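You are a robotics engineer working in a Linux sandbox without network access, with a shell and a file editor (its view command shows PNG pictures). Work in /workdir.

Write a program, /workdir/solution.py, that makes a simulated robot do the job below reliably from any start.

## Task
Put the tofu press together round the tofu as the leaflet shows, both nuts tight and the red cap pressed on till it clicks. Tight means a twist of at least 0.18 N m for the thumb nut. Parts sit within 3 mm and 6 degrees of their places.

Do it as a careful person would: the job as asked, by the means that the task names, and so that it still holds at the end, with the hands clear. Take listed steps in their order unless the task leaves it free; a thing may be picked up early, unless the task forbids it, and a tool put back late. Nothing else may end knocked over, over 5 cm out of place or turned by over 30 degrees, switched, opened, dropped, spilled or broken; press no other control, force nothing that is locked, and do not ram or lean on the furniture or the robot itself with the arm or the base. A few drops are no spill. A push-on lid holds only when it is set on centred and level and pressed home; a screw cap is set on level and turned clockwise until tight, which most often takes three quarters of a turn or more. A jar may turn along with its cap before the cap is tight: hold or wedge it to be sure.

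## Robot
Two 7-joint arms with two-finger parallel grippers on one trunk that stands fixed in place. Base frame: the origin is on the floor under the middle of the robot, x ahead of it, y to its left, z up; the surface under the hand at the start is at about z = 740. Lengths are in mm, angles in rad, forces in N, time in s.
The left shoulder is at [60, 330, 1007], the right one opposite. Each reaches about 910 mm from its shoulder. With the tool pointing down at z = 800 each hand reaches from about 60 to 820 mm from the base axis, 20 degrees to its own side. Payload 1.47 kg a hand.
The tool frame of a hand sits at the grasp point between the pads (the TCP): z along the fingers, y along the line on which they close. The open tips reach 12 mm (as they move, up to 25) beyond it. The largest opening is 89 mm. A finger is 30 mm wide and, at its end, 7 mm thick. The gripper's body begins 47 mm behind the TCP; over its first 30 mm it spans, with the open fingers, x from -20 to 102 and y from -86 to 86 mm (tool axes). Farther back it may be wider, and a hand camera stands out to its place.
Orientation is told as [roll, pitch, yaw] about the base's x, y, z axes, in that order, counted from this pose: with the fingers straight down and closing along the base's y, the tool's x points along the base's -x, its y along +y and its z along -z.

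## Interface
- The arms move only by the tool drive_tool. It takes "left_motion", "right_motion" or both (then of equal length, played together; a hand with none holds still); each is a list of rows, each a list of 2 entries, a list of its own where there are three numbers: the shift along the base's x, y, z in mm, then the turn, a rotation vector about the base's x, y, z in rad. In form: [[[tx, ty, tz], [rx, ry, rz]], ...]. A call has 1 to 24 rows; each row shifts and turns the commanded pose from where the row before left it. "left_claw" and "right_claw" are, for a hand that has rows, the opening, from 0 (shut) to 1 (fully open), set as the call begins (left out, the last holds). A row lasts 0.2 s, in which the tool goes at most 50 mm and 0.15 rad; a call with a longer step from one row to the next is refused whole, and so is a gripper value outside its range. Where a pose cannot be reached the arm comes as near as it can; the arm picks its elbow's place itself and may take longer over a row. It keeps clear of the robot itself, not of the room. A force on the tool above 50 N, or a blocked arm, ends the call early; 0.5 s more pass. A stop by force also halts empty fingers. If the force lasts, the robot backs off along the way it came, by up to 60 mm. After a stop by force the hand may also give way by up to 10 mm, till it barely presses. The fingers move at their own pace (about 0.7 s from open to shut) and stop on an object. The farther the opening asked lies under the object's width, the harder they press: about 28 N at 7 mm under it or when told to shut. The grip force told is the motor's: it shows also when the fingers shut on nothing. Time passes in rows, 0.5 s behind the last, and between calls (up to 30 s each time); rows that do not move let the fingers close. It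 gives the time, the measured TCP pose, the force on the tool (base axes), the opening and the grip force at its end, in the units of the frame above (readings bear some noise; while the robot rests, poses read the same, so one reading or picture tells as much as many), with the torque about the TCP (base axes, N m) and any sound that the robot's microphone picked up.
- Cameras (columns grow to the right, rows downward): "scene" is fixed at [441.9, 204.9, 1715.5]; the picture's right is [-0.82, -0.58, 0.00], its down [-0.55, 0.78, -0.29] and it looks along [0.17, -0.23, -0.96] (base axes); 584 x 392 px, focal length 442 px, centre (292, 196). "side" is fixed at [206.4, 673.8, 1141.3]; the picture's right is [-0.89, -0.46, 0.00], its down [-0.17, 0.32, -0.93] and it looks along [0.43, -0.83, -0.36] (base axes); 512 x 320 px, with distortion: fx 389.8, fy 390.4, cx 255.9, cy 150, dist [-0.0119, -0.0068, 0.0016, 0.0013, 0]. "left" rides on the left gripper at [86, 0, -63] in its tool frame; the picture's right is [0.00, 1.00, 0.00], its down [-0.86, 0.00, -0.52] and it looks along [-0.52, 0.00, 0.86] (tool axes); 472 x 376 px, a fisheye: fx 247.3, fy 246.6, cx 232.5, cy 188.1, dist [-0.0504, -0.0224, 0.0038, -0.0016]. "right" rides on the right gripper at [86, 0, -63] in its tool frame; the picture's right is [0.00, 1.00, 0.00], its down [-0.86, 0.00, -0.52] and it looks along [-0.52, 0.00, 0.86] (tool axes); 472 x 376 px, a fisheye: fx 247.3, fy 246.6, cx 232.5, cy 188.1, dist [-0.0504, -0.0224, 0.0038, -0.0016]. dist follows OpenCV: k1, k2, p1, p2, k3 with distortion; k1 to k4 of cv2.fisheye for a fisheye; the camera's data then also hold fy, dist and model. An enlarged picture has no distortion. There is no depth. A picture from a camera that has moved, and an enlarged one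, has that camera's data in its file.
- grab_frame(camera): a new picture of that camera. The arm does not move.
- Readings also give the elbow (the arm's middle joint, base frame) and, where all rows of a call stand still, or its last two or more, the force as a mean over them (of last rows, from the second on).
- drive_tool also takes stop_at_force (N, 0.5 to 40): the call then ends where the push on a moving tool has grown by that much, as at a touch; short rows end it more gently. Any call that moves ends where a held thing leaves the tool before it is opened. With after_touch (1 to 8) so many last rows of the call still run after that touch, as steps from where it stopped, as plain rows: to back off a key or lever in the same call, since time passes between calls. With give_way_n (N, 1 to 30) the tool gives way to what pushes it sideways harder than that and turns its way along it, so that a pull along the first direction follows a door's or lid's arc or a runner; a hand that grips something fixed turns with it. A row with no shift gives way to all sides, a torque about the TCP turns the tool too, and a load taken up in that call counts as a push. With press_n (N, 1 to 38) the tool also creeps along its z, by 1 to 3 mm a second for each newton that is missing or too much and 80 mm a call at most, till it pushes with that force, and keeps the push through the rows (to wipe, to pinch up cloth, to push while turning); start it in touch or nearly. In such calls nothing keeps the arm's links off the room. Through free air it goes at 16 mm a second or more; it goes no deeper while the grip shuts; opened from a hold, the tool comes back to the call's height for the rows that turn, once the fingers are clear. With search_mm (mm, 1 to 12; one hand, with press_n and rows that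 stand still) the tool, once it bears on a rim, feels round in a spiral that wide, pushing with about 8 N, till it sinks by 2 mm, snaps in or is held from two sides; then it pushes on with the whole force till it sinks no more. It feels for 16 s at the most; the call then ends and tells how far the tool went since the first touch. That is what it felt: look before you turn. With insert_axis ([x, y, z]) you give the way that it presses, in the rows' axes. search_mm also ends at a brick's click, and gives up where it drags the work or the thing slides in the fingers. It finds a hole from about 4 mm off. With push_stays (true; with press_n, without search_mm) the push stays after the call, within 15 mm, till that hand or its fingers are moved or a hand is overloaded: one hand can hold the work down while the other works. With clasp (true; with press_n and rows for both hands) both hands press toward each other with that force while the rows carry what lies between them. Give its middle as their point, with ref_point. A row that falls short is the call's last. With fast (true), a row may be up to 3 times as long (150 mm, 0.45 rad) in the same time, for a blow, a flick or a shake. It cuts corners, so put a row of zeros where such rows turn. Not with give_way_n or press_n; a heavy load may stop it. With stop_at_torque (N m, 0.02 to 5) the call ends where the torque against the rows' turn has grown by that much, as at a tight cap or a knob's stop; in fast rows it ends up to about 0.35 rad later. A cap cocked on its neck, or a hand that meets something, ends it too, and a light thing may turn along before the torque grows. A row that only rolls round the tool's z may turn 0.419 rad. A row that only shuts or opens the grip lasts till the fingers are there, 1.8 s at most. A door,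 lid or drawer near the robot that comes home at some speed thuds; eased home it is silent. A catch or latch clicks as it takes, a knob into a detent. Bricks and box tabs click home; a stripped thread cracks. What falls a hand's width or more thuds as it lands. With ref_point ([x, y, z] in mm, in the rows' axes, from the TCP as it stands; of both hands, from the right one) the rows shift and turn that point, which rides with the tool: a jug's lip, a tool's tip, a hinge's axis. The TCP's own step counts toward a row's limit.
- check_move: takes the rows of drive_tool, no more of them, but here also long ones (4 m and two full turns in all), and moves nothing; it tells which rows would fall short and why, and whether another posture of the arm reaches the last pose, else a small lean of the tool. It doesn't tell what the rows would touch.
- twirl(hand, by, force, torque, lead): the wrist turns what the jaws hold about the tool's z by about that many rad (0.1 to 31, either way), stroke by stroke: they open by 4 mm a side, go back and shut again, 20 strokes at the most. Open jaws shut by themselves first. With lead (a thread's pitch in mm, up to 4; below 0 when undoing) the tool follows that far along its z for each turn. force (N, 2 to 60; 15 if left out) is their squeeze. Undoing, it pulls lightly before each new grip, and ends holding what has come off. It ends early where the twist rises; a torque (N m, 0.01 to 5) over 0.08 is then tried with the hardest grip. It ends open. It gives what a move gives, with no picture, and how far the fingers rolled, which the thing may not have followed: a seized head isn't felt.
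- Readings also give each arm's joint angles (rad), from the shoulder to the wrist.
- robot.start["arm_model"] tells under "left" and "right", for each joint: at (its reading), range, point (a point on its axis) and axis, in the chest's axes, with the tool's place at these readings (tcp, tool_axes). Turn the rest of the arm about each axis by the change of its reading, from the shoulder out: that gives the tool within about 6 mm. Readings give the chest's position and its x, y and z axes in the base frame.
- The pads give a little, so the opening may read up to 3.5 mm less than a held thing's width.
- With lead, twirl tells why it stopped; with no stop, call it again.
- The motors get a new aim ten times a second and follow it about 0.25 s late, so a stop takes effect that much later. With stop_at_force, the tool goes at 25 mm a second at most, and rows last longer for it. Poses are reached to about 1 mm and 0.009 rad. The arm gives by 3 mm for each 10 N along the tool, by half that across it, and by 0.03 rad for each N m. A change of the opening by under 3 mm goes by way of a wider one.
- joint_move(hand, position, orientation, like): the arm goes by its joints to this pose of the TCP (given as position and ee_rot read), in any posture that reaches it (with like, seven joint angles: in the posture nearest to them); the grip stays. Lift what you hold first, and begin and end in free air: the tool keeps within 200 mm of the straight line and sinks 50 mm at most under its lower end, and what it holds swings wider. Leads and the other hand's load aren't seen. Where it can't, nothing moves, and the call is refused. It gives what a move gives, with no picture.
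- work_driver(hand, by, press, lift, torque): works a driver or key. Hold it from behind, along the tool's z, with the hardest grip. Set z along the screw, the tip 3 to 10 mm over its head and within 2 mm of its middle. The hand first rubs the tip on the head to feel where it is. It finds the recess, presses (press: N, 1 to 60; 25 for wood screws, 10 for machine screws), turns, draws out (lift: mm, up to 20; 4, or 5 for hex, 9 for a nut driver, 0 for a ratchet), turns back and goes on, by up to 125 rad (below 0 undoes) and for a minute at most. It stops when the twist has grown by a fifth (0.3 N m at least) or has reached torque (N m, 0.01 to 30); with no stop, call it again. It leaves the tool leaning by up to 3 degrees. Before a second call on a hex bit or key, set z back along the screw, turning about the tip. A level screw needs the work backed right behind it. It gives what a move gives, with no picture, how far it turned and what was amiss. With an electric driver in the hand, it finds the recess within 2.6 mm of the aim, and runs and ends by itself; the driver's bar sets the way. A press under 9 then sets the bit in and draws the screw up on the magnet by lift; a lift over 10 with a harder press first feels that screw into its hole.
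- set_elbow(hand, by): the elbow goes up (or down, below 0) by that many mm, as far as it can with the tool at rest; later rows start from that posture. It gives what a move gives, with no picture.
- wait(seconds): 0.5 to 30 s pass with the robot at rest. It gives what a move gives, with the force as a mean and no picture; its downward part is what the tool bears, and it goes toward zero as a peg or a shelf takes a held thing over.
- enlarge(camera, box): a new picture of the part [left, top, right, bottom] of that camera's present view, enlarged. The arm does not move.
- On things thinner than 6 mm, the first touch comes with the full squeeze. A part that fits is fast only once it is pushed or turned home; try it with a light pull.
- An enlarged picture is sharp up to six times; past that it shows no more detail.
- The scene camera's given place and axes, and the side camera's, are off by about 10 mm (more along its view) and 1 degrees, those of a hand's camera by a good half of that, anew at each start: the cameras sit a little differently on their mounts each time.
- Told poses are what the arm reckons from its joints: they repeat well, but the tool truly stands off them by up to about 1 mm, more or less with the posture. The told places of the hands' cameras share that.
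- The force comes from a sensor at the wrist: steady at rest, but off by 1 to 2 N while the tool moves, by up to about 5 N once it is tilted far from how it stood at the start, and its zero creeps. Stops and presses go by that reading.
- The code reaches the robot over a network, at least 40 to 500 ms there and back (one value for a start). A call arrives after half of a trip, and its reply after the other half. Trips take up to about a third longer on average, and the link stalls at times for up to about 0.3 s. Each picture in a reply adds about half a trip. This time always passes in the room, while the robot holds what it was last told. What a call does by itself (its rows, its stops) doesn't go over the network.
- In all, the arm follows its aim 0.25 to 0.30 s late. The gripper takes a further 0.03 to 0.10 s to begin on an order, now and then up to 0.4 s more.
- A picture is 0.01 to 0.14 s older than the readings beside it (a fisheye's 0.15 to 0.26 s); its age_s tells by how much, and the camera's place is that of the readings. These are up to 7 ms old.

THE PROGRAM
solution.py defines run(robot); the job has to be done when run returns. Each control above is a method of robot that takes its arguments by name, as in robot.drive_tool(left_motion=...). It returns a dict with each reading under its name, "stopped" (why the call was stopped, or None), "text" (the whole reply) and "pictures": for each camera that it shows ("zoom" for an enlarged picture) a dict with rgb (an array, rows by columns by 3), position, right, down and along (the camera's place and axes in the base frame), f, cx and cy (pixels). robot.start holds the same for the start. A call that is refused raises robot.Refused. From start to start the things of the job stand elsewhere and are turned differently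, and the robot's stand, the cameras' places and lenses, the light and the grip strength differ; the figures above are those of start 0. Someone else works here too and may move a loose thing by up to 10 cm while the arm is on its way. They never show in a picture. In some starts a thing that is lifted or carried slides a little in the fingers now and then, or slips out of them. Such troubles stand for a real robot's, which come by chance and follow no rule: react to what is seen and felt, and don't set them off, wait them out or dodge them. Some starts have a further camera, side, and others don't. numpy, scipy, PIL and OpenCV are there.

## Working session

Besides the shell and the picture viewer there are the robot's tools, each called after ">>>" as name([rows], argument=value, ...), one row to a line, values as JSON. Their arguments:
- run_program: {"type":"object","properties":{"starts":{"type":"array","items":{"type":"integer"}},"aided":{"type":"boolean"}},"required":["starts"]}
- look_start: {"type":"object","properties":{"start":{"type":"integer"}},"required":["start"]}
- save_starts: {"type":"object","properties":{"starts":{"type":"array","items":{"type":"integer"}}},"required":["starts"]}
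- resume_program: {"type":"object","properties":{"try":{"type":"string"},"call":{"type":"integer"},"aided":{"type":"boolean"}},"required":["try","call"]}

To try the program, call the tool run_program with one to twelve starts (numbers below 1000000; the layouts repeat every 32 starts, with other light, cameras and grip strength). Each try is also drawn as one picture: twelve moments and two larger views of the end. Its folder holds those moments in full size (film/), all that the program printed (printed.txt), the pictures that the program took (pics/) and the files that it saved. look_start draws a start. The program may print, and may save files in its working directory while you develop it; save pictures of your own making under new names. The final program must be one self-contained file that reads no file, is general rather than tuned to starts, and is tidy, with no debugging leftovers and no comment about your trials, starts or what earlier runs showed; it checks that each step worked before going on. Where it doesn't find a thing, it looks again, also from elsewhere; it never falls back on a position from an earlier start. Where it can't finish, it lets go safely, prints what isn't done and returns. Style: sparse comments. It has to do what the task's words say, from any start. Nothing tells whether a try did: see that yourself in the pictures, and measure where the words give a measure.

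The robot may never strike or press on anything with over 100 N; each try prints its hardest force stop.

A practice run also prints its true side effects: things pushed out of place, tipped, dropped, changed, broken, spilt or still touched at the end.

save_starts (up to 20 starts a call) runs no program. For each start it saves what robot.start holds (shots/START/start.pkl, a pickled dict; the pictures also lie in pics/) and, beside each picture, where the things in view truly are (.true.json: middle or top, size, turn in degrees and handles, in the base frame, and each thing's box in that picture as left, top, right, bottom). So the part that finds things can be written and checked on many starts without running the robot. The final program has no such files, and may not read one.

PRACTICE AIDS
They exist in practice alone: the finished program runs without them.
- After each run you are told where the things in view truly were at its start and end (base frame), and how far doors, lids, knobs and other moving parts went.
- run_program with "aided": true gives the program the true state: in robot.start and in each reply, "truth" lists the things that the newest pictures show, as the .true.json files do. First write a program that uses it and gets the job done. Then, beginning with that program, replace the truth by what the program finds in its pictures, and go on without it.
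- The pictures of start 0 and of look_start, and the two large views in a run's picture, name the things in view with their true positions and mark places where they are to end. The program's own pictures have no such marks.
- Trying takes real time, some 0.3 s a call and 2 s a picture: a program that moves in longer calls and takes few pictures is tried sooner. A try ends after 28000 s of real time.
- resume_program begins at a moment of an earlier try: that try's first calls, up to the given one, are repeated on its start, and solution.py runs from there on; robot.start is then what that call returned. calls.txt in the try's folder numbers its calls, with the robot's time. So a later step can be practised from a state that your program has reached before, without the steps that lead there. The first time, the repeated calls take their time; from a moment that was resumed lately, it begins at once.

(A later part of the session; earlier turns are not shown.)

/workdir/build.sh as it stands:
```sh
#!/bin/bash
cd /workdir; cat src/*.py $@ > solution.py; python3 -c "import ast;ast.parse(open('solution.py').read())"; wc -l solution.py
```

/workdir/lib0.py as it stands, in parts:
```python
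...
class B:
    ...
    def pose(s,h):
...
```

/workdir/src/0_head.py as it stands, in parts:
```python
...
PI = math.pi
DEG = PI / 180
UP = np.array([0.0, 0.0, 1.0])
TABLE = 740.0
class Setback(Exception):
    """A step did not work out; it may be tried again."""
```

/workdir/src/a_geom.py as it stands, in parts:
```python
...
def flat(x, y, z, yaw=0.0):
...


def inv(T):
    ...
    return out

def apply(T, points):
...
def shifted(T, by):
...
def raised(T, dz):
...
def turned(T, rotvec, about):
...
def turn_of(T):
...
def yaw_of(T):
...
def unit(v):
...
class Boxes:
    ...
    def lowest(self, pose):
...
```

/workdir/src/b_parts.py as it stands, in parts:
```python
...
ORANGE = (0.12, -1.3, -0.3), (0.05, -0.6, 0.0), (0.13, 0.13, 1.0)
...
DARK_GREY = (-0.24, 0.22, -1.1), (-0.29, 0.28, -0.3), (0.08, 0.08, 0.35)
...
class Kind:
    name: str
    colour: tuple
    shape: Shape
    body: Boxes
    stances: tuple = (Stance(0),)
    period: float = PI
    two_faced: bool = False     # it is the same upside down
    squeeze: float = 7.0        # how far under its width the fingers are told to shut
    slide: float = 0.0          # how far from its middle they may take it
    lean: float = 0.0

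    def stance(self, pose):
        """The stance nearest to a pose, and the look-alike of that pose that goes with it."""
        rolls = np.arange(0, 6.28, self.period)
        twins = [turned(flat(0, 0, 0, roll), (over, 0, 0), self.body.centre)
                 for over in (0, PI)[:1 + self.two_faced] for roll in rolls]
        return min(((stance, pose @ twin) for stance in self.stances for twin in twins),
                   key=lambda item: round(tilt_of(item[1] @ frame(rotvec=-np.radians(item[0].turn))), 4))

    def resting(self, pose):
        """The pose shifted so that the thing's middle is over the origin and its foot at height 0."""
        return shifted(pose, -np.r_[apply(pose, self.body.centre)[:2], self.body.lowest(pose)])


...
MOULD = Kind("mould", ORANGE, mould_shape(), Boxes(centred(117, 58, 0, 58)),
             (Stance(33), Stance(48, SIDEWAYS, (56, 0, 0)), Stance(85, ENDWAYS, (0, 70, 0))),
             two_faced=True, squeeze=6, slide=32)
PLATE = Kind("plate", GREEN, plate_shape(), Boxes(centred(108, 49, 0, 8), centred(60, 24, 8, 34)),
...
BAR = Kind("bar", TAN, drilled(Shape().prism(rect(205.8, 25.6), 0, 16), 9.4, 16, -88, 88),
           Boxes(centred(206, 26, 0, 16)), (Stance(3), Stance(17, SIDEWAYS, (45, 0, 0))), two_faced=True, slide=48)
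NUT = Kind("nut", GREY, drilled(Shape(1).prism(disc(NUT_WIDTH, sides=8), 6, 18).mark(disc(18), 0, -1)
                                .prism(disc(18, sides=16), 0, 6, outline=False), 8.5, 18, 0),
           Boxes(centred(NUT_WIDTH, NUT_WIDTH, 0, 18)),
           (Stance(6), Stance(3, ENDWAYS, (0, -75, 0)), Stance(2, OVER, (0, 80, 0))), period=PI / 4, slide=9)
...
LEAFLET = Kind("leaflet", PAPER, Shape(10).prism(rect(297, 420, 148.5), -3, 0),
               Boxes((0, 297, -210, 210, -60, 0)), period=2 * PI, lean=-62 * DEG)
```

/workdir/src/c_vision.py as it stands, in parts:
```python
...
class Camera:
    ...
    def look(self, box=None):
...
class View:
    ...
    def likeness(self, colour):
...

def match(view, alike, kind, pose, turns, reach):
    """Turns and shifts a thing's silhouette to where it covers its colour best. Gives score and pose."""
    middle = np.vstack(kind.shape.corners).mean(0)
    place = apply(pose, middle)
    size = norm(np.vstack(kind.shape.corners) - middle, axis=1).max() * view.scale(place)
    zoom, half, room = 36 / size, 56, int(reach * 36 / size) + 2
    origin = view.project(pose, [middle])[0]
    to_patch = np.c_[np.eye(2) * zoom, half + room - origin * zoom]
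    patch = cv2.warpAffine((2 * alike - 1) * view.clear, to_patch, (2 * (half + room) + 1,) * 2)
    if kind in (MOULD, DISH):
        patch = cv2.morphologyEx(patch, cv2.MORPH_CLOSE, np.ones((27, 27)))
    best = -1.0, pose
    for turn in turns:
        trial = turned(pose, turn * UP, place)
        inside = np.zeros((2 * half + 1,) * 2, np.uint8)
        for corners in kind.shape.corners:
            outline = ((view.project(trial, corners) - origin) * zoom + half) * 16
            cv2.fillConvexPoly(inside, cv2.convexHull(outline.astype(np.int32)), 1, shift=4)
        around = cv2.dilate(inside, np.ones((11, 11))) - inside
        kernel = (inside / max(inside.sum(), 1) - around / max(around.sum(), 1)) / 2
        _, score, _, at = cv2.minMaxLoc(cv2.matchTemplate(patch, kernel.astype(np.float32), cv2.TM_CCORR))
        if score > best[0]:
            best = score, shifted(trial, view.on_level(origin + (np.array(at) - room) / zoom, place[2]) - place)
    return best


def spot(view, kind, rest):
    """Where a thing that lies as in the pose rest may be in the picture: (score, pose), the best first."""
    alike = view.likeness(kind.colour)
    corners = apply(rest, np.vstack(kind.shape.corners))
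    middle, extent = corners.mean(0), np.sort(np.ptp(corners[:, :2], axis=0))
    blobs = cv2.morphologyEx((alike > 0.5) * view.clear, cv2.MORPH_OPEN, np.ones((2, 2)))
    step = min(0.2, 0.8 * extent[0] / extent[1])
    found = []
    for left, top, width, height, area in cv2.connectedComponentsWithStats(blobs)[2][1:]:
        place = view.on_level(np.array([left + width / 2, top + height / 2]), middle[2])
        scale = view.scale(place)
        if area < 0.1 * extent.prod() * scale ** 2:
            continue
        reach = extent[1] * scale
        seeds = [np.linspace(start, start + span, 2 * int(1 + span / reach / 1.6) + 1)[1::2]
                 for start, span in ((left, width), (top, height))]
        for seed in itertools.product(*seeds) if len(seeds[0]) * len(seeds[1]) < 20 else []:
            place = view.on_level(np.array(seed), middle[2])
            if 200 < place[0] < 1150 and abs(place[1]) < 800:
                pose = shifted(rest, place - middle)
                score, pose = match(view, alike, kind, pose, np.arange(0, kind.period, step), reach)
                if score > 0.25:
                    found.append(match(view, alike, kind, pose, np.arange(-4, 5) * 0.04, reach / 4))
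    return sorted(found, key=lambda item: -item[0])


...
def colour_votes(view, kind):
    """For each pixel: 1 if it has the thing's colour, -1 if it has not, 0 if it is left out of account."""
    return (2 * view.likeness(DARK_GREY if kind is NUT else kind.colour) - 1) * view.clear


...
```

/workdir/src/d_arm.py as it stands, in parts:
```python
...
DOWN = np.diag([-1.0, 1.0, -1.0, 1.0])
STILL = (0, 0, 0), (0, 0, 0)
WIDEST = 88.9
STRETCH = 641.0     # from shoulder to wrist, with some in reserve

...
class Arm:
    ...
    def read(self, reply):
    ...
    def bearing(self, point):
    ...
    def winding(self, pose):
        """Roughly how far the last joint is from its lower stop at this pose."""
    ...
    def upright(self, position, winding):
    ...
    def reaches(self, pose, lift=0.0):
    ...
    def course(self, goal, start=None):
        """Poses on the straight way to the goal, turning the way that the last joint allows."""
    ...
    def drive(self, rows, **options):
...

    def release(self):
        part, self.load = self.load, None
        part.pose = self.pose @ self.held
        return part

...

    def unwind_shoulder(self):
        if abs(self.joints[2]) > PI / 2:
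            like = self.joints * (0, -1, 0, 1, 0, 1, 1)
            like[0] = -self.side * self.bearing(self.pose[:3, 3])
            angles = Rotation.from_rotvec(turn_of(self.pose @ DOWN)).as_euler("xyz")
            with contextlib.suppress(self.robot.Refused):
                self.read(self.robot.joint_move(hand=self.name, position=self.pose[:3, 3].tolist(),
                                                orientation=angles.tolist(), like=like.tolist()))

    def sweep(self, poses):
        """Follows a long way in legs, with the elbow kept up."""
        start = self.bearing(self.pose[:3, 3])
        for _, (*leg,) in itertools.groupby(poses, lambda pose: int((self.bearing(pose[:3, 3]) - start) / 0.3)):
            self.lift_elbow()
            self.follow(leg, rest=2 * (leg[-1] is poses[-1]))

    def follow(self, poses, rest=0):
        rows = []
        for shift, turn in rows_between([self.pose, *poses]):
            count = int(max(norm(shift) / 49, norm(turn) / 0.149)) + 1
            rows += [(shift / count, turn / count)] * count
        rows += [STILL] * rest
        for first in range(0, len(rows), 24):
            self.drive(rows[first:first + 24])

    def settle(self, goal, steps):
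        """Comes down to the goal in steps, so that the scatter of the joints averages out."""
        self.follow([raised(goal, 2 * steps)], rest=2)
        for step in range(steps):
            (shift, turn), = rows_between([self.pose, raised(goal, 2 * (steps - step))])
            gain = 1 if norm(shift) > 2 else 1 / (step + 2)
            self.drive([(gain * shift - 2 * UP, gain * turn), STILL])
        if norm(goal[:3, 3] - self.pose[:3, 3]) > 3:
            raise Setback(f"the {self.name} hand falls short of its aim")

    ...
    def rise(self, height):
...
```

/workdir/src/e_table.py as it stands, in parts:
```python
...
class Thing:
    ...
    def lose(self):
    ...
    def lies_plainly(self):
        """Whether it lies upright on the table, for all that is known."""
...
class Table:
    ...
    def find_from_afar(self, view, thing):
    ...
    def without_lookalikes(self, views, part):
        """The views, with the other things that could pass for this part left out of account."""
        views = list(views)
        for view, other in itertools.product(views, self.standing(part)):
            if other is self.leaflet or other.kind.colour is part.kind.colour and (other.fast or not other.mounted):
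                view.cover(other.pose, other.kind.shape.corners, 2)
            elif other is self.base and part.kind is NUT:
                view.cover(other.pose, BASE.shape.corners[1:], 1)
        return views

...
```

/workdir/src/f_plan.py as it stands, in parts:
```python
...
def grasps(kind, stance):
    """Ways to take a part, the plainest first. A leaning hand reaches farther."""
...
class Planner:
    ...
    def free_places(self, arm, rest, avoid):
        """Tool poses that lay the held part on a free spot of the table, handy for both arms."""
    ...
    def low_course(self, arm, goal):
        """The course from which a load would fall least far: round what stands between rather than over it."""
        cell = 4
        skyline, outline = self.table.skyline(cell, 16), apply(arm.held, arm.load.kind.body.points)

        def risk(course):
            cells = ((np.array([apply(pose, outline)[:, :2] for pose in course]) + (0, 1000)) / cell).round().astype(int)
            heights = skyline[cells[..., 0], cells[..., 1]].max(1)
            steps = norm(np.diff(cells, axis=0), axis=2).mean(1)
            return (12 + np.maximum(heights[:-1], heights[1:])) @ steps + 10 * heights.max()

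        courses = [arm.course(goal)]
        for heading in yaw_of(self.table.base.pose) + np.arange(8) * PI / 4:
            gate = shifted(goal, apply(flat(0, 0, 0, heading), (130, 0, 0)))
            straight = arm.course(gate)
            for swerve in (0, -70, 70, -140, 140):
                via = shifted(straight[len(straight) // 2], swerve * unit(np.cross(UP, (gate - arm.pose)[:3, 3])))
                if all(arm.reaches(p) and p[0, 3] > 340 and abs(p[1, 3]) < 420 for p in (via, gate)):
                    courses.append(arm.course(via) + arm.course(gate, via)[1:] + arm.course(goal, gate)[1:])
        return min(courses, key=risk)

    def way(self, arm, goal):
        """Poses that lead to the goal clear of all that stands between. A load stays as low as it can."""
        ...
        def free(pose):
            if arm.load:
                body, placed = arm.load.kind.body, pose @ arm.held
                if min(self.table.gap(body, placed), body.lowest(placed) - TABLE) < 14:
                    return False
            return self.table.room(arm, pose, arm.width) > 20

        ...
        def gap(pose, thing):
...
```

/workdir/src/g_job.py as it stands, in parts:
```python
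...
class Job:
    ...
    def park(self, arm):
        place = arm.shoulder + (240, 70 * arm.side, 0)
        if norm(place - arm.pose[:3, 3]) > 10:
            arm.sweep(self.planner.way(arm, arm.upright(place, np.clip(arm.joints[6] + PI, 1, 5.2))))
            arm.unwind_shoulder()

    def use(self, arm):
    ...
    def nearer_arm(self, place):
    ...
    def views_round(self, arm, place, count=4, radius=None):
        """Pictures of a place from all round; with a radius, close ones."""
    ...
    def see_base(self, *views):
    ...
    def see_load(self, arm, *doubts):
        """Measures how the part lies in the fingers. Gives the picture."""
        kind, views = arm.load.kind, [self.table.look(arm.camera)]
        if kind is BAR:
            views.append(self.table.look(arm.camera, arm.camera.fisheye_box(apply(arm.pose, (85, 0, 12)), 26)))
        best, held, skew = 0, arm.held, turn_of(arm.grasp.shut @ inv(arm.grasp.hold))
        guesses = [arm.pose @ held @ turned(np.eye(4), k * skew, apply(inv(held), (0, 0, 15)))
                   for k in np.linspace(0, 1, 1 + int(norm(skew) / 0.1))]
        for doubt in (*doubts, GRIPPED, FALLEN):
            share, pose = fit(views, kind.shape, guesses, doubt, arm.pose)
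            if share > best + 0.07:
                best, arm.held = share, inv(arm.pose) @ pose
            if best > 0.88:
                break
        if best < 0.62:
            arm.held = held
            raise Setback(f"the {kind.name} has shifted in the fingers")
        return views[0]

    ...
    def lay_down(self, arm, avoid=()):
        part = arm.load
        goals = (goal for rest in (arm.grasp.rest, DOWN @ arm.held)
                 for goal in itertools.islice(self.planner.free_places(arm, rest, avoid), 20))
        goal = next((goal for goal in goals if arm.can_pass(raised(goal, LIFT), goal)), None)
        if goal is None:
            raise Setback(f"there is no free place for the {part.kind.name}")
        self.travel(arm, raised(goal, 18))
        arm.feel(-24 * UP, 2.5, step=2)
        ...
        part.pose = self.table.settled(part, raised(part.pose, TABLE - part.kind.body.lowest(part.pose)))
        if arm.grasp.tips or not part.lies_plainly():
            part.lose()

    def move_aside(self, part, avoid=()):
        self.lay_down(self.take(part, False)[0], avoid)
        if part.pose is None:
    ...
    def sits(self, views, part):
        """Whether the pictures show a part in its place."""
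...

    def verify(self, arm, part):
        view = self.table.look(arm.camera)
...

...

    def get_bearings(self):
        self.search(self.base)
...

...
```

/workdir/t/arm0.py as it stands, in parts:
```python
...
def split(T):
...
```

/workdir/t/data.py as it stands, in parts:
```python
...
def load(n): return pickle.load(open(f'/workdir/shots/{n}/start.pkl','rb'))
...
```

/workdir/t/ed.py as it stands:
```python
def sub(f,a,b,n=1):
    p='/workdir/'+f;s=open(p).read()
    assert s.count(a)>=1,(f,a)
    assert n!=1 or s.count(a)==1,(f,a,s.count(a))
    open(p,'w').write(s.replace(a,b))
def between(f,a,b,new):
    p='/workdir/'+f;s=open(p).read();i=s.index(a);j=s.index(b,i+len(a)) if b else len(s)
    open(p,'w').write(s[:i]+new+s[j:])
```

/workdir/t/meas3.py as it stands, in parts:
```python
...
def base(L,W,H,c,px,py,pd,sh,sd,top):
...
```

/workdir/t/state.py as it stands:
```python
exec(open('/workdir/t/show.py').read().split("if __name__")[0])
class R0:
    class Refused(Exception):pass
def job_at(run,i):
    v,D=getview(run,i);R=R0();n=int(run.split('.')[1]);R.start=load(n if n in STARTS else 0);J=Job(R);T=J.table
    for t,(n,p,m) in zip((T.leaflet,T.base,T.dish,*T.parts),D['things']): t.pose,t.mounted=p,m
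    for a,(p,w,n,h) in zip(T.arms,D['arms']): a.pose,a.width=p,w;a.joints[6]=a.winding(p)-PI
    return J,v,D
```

```bash
cd /workdir && cat > /tmp/p2.py <<'EOF'
exec(open('t/ed.py').read())
# A leaflet
sub('src/c_vision.py','''    step = min(0.2, 0.8 * extent[0] / extent[1])
''','''    turns = np.arange(-2, 3) * 0.2 if kind is LEAFLET else np.arange(0, kind.period, min(0.2, 0.8 * extent[0] / extent[1]))
''')
sub('src/c_vision.py','np.arange(0, kind.period, step), reach)','turns, reach)')
# B squeeze
sub('src/b_parts.py','squeeze: float = 7.0        #','squeeze: float = 12.0       #')
sub('src/b_parts.py','two_faced=True, squeeze=6, slide=32','two_faced=True, slide=32')
# G glare
sub('src/b_parts.py','TAN = (','PALE_ORANGE = (-0.02, -0.6, 0.6), (-0.1, -0.1, 0.75), (0.04, 0.045, 0.35)\nTAN = (')
sub('src/c_vision.py','''    return (2 * view.likeness(DARK_GREY if kind is NUT else kind.colour) - 1) * view.clear''','''    colours = {NUT: [DARK_GREY], MOULD: [ORANGE, PALE_ORANGE]}.get(kind, [kind.colour])
    return (2 * np.max([view.likeness(colour) for colour in colours], axis=0) - 1) * view.clear''')
sub('src/e_table.py','''            if other is self.leaflet or other.kind.colour is part.kind.colour and (other.fast or not other.mounted):''','''            alike = other.kind.colour is part.kind.colour or (part.kind, other.kind) == (MOULD, BAR)
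            if other is self.leaflet or alike and (other.fast or not other.mounted):''')
# D wrist
between('src/d_arm.py','    def unwind_shoulder(self):','    def sweep','''    def twisted(self):
        """Whether the shoulder or the wrist has gone round."""
        return np.abs(self.joints[[2, 4]]).max() > PI / 2 or self.joints[5] < 0

    def untwist(self, goal):
        """Goes by the joints to an upright pose near the shoulder, in the plain posture."""
        like = [-self.side * self.bearing(goal[:3, 3]), -0.8, 0, 2.6, 0, 1.4, self.winding(goal) - PI]
        angles = Rotation.from_rotvec(turn_of(goal @ DOWN)).as_euler("xyz")
        with contextlib.suppress(self.robot.Refused):
            self.read(self.robot.joint_move(hand=self.name, position=goal[:3, 3].tolist(),
                                            orientation=angles.tolist(), like=like))

''')
sub('src/g_job.py','''        if norm(place - arm.pose[:3, 3]) > 10:
            arm.sweep(self.planner.way(arm, arm.upright(place, np.clip(arm.joints[6] + PI, 1, 5.2))))
            arm.unwind_shoulder()
''','''        goal = arm.upright(place, np.clip(arm.joints[6] + PI, 1, 5.2))
        if norm(place - arm.pose[:3, 3]) > 10:
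            arm.sweep(self.planner.way(arm, goal))
        if arm.twisted():
            arm.untwist(goal)
''')
EOF
python3 /tmp/p2.py; cat t/debug.py > /tmp/dbg_u.py; cat >> /tmp/dbg_u.py <<'EOF'
def _run(robot):
    pics = {c: robot.r.grab_frame(camera=c)['pictures'][c] for c in ('left', 'right', 'scene')}
    robot.start = dict(robot.start, pictures=pics)
    robot.start.setdefault('arm_model', {'left': {'point': [[60, 330, 0]]}, 'right': {'point': [[60, -330, 0]]}})
    job = Job(robot); arm = job.arms[1]
    print(arm.joints); job.park(arm); print(arm.joints, arm.pose[:3, 3])
    job.park(arm); print(arm.joints, arm.pose[:3, 3])
EOF
./build.sh /tmp/dbg_u.py; grep -h "joint_move" runs/02[013]_*/trace.txt | cut -c1-200 | head -5
```

```text
1861 solution.py
[494 750s]   . l joint_move [0. 0. 0.]  [299.7, 400.4, 1006.7] F [0.1, 0.2, 0.0] M 0.01 w 19.3 0.1 j7 -0.714 el [-0.47 -0.83  0.14  2.59  0.1   1.37] 
[5 13s]   . r joint_move [0. 0. 0.]  [300.7, -399.4, 1006.5] F [0.0, 0.1, 0.1] M -0.01 w 88.8 0.1 j7 -2.213 el [-0.4  -0.81  0.09  2.58  0.07  1.37] 
[4 11s]   . l joint_move [0. 0. 0.]  [299.4, 399.6, 1006.4] F [-0.1, 0.0, -0.1] M 0.01 w 89.0 0.0 j7 1.984 el [-0.4  -0.82  0.08  2.59  0.07  1.37] 
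[5 11s]   . r joint_move [0. 0. 0.]  [299.8, -399.6, 1006.1] F [0.1, -0.1, 0.0] M -0.01 w 88.8 0.0 j7 -2.009 el [-0.07 -0.83 -0.15  2.59 -0.12  1.37] 
```

>>> resume_program(try="023_start73", call=328, aided=true)

```text
start 73: the program ran to its end; ended at 551 s after 12 calls; force stops 0; side effects: none; picture: runs/025_start73/film.png
truly, at the start (base frame, mm): press base middle [603.0, 49.0, 807.0], turned 24.0 degrees; drain grid middle [483.0, 342.0, 748.0], turned 121.0 degrees; firm tofu block middle [677.0, 467.0, 758.0], turned -46.0 degrees; tofu mould middle [427.0, -145.0, 769.0], turned 170.0 degrees; press plate middle [711.0, -171.0, 757.0], turned -170.0 degrees; cross bar middle [803.0, 51.0, 748.0], turned 90.0 degrees; thumb nut middle [601.0, 337.0, 749.0], turned -34.0 degrees; thumb nut middle [652.0, -386.0, 749.0], turned -14.0 degrees; spout cap middle [479.0, -235.0, 750.0], turned 111.0 degrees; tofu dish middle [695.0, 310.0, 745.0], turned -90.0 degrees
truly, at the end (base frame, mm): press base middle [603.0, 49.0, 807.0], turned 24.0 degrees; drain grid middle [600.0, 56.0, 772.0], turned 24.0 degrees; firm tofu block middle [601.0, 56.0, 798.0], turned 24.0 degrees; tofu mould middle [600.0, 56.0, 799.0], turned -156.0 degrees; press plate middle [600.0, 57.0, 833.0], turned -156.0 degrees; cross bar middle [564.0, -129.0, 748.0], turned 21.0 degrees; thumb nut middle [601.0, 337.0, 749.0], turned -34.0 degrees; thumb nut middle [652.0, -386.0, 749.0], turned -14.0 degrees; spout cap middle [669.0, 25.0, 780.0], turned 89.0 degrees
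[ 0.86  0.29 -0.06  2.33  1.58 -0.52 -1.22]
[ 1.59 -1.08 -0.89  2.35  2.28 -1.53 -3.  ] [ 325.6 -371.8  999.1]
[ 1.66 -1.16 -0.86  2.41  2.16 -1.58 -3.01] [ 339.5 -371.4  998.6]
calls 9 pictures 0 sim 551 real 675 cpu 1
```

```bash
cd /workdir && cat runs/025_start73/trace.txt | cut -c1-420; python3 - <<'EOF'
import pickle
s=pickle.load(open('shots/0/start.pkl','rb'))
print(s['arm_model']['right'])
EOF
```

```text
[1 540s]   . r 8 [-117.7 -146.5   59.8]  [398.3, -277.6, 924.7] F [0.3, -0.7, 0.5] M 0.04 w 39.1 0.0 j7 -3.061 el [ 1.22 -0.25 -0.81  2.34  2.64 -0.73] 
[2 542s]   . r 5 [-78.7 -98.   82.1]  [319.1, -375.6, 1007.1] F [0.8, -0.4, -0.2] M 0.01 w 39.1 0.1 j7 -3.06 el [ 1.59 -1.01 -0.92  2.3   2.34 -1.56] 
[3 543s]   . r set_elbow [0. 0. 0.] {'by': 200} [319.2, -375.4, 1007.4] F [0.5, -0.3, 0.4] M 0.0 w 39.1 0.0 j7 -3.058 el [ 1.59 -1.   -0.92  2.3   2.34 -1.56]  right hand out of reach, approached as far as the arm can: row 1
[4 544s]   . r 4 [-19.2 -24.6  -0.6]  [308.3, -390.0, 1006.2] F [0.3, -0.2, 0.3] M 0.02 w 39.1 0.0 j7 -3.063 el [ 1.61 -1.11 -0.92  2.31  2.33 -1.65]  right hand out of reach, approached as far as the arm can: row 1 (row 1: joint 6, 7 at its end (1 is at the shoulder); short by 14.0 mm and 0.035 rad)
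[5 546s]   . r joint_move [0. 0. 0.]  [325.6, -371.8, 999.1] F [0.3, -0.4, 0.2] M 0.02 w 39.1 0.0 j7 -2.995 el [ 1.59 -1.08 -0.89  2.35  2.28 -1.53] stopped (right hand): the arm was blocked; th the right forearm leant on something, up to 29 N stops so far: 1
[6 547s]   . r set_elbow [0. 0. 0.] {'by': 200} [325.6, -372.1, 999.1] F [0.4, -0.3, 0.3] M 0.01 w 39.1 0.0 j7 -3.053 el [ 1.54 -1.02 -0.9   2.34  2.32 -1.48]  right hand out of reach, approached as far as the arm can: row 1 stops so far: 1
[7 548s]   . r set_elbow [0. 0. 0.] {'by': 200} [325.6, -372.0, 999.1] F [0.4, -0.3, 0.3] M 0.02 w 39.1 0.1 j7 -3.053 el [ 1.54 -1.02 -0.9   2.34  2.32 -1.48]  right hand out of reach, approached as far as the arm can: row 1 stops so far: 1
[8 549s]   . r 12 [-25.6 -28.    7.7]  [321.4, -375.2, 998.3] F [0.3, -0.4, 0.3] M 0.02 w 39.1 0.0 j7 -3.06 el [ 1.69 -1.2  -0.88  2.38  2.23 -1.65]  right hand out of reach, approached as far as the arm can: row 3 (row 3: joint 6, 7 at its end (1 is at the shoulder); short by 4.0 mm and 0.087 rad) stops so far: 1
[9 551s]   . r joint_move [0. 0. 0.]  [339.5, -371.4, 998.6] F [0.1, -0.6, 0.1] M 0.04 w 39.1 0.1 j7 -3.007 el [ 1.66 -1.16 -0.86  2.41  2.16 -1.58] stopped (right hand): the arm was blocked; th the right forearm leant on something, up to 43 N stops so far: 2
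{'at': [-0.98297, 0.68399, 1.53275, 1.72718, -0.69202, 1.42611, -2.48186], 'range': [[-3.05433, 3.05433], [-2.02458, 2.05949], [-3.05433, 3.05433], [-0.05236, 3.15905], [-3.05433, 3.05433], [-1.65806, 3.10669], [-3.05433, 3.05433]], 'point': [[60.0, -330.0, 0.0], [60.0, -330.0, 0.0], [162.7, -484.1, 227.1], [207.2, -456.3, 225.8], [512.4, -282.9, 235.4], [512.4, -282.9, 235.4], [572.5, -236.5, 138.4]], 'axis': [[0.0, 0.0, 1.0], [0.8322, 0.5545, 0.0], [0.3504, -0.5259, 0.775], [-0.3978, 0.6655, 0.6315], [0.783, 0.605, -0.1444], [-0.6114, 0.7913, 0.0002], [-0.0002, 0.0, -1.0]], 'slides': [False, False, False, False, False, False, False], 'tcp': [572.5, -236.5, -11.4], 'tool_axes': [[-1.0, 0.0018, 0.0002], [0.0018, 1.0, 0.0], [-0.0002, 0.0, -1.0]]}
```

```bash
cd /workdir && cat > /tmp/p3.py <<'EOF'
exec(open('t/ed.py').read())
between('src/d_arm.py','    def twisted(self):','    def untwist','''    def wrist_flipped(self):
        return abs(self.joints[4]) > PI / 2 or self.joints[5] < 0

''')
between('src/g_job.py','''        if norm(place - arm.pose[:3, 3]) > 10:''','    def use','''        if arm.wrist_flipped():
            arm.rise(max(0, place[2] - arm.pose[2, 3]))
            arm.untwist(goal)
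        if norm(place - arm.pose[:3, 3]) > 10:
            arm.sweep(self.planner.way(arm, goal))
        if abs(arm.joints[2]) > PI / 2:
            arm.untwist(goal)

''')
sub('src/g_job.py','''        if arm.grasp.tips or not part.lies_plainly():
            part.lose()
''','''        if arm.grasp.tips or not part.lies_plainly():
            part.lose()
        if arm.wrist_flipped():
            self.park(arm)
''')
EOF
python3 /tmp/p3.py; ./build.sh /tmp/dbg_u.py; python3 - <<'EOF'
import pickle,glob,numpy as np
J=np.array([pickle.load(open(f,'rb'))[h+'_joint angles'] for f in glob.glob('/workdir/shots/*/start.pkl') for h in ('left','right')])
print(J.min(0),J.max(0))
EOF
```

```text
1865 solution.py
[-1.187 -0.888 -1.99   1.728 -0.691  1.185 -2.791] [1.869 1.127 1.71  2.246 0.984 1.703 2.463]
```

>>> resume_program(try="023_start73", call=328, aided=true)

```text
start 73: the program ran to its end; ended at 543 s after 5 calls; force stops 0; side effects: none; picture: runs/026_start73/film.png
truly, at the start (base frame, mm): press base middle [603.0, 49.0, 807.0], turned 24.0 degrees; drain grid middle [483.0, 342.0, 748.0], turned 121.0 degrees; firm tofu block middle [677.0, 467.0, 758.0], turned -46.0 degrees; tofu mould middle [427.0, -145.0, 769.0], turned 170.0 degrees; press plate middle [711.0, -171.0, 757.0], turned -170.0 degrees; cross bar middle [803.0, 51.0, 748.0], turned 90.0 degrees; thumb nut middle [601.0, 337.0, 749.0], turned -34.0 degrees; thumb nut middle [652.0, -386.0, 749.0], turned -14.0 degrees; spout cap middle [479.0, -235.0, 750.0], turned 111.0 degrees; tofu dish middle [695.0, 310.0, 745.0], turned -90.0 degrees
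truly, at the end (base frame, mm): press base middle [603.0, 49.0, 807.0], turned 24.0 degrees; tofu mould middle [600.0, 56.0, 799.0], turned -156.0 degrees; press plate middle [600.0, 57.0, 833.0], turned -156.0 degrees; cross bar middle [564.0, -129.0, 748.0], turned 21.0 degrees; thumb nut middle [601.0, 337.0, 749.0], turned -34.0 degrees; thumb nut middle [652.0, -386.0, 749.0], turned -14.0 degrees; spout cap middle [669.0, 25.0, 780.0], turned 89.0 degrees
[ 0.86  0.29 -0.06  2.33  1.58 -0.52 -1.22]
[-0.26 -0.82 -0.02  2.59 -0.01  1.37 -1.2 ] [ 299.7 -400.  1007.1]
[-0.26 -0.82 -0.02  2.59 -0.01  1.37 -1.2 ] [ 299.7 -400.  1007.1]
calls 2 pictures 0 sim 543 real 10 cpu 1
```

```bash
cd /workdir && cat runs/026_start73/trace.txt | cut -c1-420
```

```text
[1 540s]   . r 7 [  0.    0.  141.6]  [515.4, -131.3, 1006.8] F [-0.3, -1.8, 0.4] M 0.19 w 39.1 0.0 j7 -2.154 el [ 0.68  0.09  0.07  1.97  2.31 -0.71] 
[2 543s]   . r joint_move [0. 0. 0.]  [299.7, -400.0, 1007.1] F [0.4, -0.2, -0.1] M 0.02 w 39.1 0.1 j7 -1.204 el [-0.26 -0.82 -0.02  2.59 -0.01  1.37] 
```

```bash
cd /workdir && cat > /tmp/p4.py <<'EOF'
exec(open('t/ed.py').read())
sub('src/d_arm.py','''    def release(self):''','''    def droops(self):
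        """The load's pose in the tool's frame, and those that it may swing to if it is held far from its middle."""
        lever = np.cross(apply(self.held, self.load.kind.body.centre) - PADS, -self.pose[2, :3])[1]
        return [turned(self.held, (0, math.copysign(swing, lever), 0), PADS)
                for swing in np.linspace(0, 0.8, 6 if abs(lever) > 38 else 1)]

    def release(self):''')
sub('src/d_arm.py','WIDEST = 88.9\n','PADS = 0, 0, 15\nWIDEST = 88.9\n')
sub('src/g_job.py','apply(inv(held), (0, 0, 15))','apply(inv(held), PADS)')
sub('src/f_plan.py','''                body, placed = arm.load.kind.body, pose @ arm.held
                if min(self.table.gap(body, placed), body.lowest(placed) - TABLE) < 14:
                    return False
''','''                body = arm.load.kind.body
                if (body.lowest(pose @ arm.held) < TABLE + 14
                        or any(self.table.gap(body, pose @ held) < 14 for held in arm.droops())):
                    return False
''')
between('src/f_plan.py','''        courses = [arm.course(goal)]''','    def way','''        def sideways(pose):
            return unit(np.cross(UP, (pose - arm.pose)[:3, 3]))

        def allowed(pose):
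            return arm.reaches(pose) and pose[0, 3] > 340 and abs(pose[1, 3]) < 420 and abs(apply(pose, outline)[:, 1]).max() < 480

        detours = [[shifted(pose, swerve * sideways(goal)) for pose in (arm.pose, goal)] for swerve in range(-280, 281, 20)]
        for heading in yaw_of(self.table.base.pose) + np.arange(8) * PI / 4:
            gate = shifted(goal, apply(flat(0, 0, 0, heading), (130, 0, 0)))
            straight = arm.course(gate)
            detours += [(shifted(straight[len(straight) // 2], swerve * sideways(gate)), gate)
                        for swerve in (0, -70, 70, -140, 140)]
        return min([arm.course(goal)] + [arm.course(via) + arm.course(gate, via)[1:] + arm.course(goal, gate)[1:]
                                         for via, gate in detours if allowed(via) and allowed(gate)], key=risk)

''')
# E
sub('src/d_arm.py','def follow(self, poses, rest=0):','def follow(self, poses, rest=0, **options):')
sub('src/d_arm.py','''            self.drive(rows[first:first + 24])
''','''            if self.drive(rows[first:first + 24], **options)["stopped"]:
                raise Setback(f"the {self.name} hand met something on its way")
''')
sub('src/d_arm.py','self.follow([raised(goal, 2 * steps)], rest=2)','self.follow([raised(goal, 2 * steps)], rest=2, stop_at_force=8)')
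# F
between('src/g_job.py','    def verify(self, arm, part):','    def get_bearings','''    def look_over(self, arm, part):
        """Makes sure from all round that a part sits in its place."""
        views = list(self.views_round(arm, self.base.pose[:3, 3]))
        self.see_base(*views)
        if not self.sits(views, part):
            part.lose()
            raise Setback(f"the {part.kind.name} does not sit in its place")

    def verify(self, arm, part):
        views = [self.table.look(arm.camera)]
        if not (self.table.follow(views, self.base, 0.65) and self.sits(views, part)):
            self.look_over(arm, part)
        part.mounted = True

    def check_stack(self):
        """Looks whether the uppermost of the loosely stacked parts is still in its place."""
        for part in [part for part in self.parts if part.mounted and not part.fast][-1:]:
            self.look_over(self.nearer_arm(self.base.pose[:3, 3]), part)
        self.shaken = False

''')
EOF
python3 /tmp/p4.py; ./build.sh t/debug.py; cat > /tmp/s66.py <<'EOF'
exec(open('/workdir/t/state.py').read())
J,v,D=job_at('23.66',87);P=J.planner;T=J.table;a=T.arms[0];a.load=T.parts[5];a.held=D['arms'][0][3]
a.grasp=grasps(BAR,BAR.stances[0])[0]
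print([round(BAR.body.lowest(a.pose@h)) for h in a.droops()])
g=next(P.free_places(a,a.grasp.rest,()));t0=time.time()
for p in P.way(a,raised(g,18)): print(p[:3,3].round(),end=' ')
print(time.time()-t0)
P.low_course=lambda a,g:a.course(g)
for p in P.way(a,raised(g,18)): print(p[:3,3].round(),end=' ')
print(time.time()-t0)
# leaflet in all first scene views
import re
for d in sorted(glob.glob('/workdir/runs/02[013]_*')):
    run=f"{int(d[14:17])}.{d.split('start')[1]}";L=open(d+'/trace.txt').read().split('\n');out=[]
    for k in [k for k,l in enumerate(L) if 'fit leaflet' in l][:2]:
        J,v,D=job_at(run,int(L[k-1].split(' v')[1]));T=J.table;T.leaflet.pose=None
        T.find_from_afar(v,T.leaflet);out.append((*T.leaflet.pose[:2,3].round().astype(int).tolist(),round(yaw_of(T.leaflet.pose)/DEG)))
    print(run,int(run.split('.')[1])%32,out)
EOF
python3 /tmp/s66.py | (head -3; sort -k2 -n)
```

```text
1873 solution.py
[749, 727, 707, 688, 672, 659]
[804. 159. 841.] [804. 159. 881.] [804. 159. 885.] [776. 159. 895.] [747. 160. 945.] [719. 161. 995.] [ 690.  162. 1005.] [ 661.  162. 1005.] [ 629.  167. 1005.] [597. 171. 995.] [565. 175. 945.] [533. 180. 795.] [533. 180. 795.] 0.2559351921081543
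[804. 159. 841.] [804. 159. 881.] [804. 159. 885.] [770. 161. 925.] [736. 164. 985.] [ 702.  167. 1005.] [ 668.  169. 1005.] [ 634.  172. 1005.] [ 601.  174. 1005.] [567. 177. 965.] [533. 180. 795.] [533. 180. 795.] 0.4423706531524658
```

```bash
cd /workdir && cp -r src bak/v2f && wc -l src/*.py && python3 /tmp/s66.py | tail -n +4 | sort -k2 -n | head -50
```

```text
   26 src/0_head.py
  164 src/a_geom.py
  131 src/b_parts.py
  316 src/c_vision.py
  218 src/d_arm.py
  250 src/e_table.py
  229 src/f_plan.py
  461 src/g_job.py
 1795 total
20.0 0 [(864, 6, 6), (850, 7, 6)]
21.32 0 [(856, 14, 3), (866, 11, 4)]
23.64 0 [(880, 20, 2), (855, 12, 3)]
20.1 1 [(845, 77, 2), (857, 73, 1)]
21.33 1 [(835, 76, 1), (855, 79, 2)]
23.65 1 [(871, 83, 2), (856, 76, 2)]
21.34 2 [(888, 88, 2), (859, 96, 1)]
23.66 2 [(859, 103, 1), (866, 100, 1)]
20.3 3 [(850, 18, 0), (876, 51, 0)]
21.35 3 [(853, 50, 1), (876, 50, 0)]
23.67 3 [(896, 50, 0), (888, 50, 0)]
20.4 4 [(853, -38, -1), (866, -17, -2)]
21.36 4 [(896, -1, -2), (878, -22, -2)]
23.68 4 [(899, -26, -1), (876, -24, -2)]
20.5 5 [(834, -158, -2), (838, -152, -2)]
21.37 5 [(843, -157, -2), (846, -147, -2)]
23.69 5 [(856, -151, -2), (849, -152, -2)]
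20.6 6 [(881, -91, 3), (884, -66, 1)]
21.38 6 [(875, -57, 0), (884, -66, 1)]
23.70 6 [(881, -61, 1), (886, -73, 0)]
20.7 7 [(836, 72, 2), (853, 94, 0)]
21.39 7 [(868, 85, 0), (867, 93, 0)]
23.71 7 [(850, 93, -1), (862, 87, 1)]
21.40 8 [(899, -10, 1), (875, 22, 1)]
23.72 8 [(854, 14, 0), (862, 21, 0)]
20.9 9 [(880, -30, -1), (869, -22, -1)]
21.41 9 [(861, -18, -1), (878, -23, 1)]
23.73 9 [(872, 3, -1), (880, -29, -2)]
20.10 10 [(913, 44, 4), (908, 48, 4)]
21.42 10 [(908, 49, 4), (909, 46, 4)]
21.43 11 [(838, 57, 1), (819, 55, 1)]
23.44 12 [(853, -58, -1), (858, -51, -1)]
20.45 13 [(856, -168, 0), (882, -163, 1)]
20.14 14 [(917, 37, -3), (868, 61, -2)]
23.46 14 [(870, 63, -2), (878, 63, -1)]
20.47 15 [(919, -70, 2), (906, -81, 3)]
```

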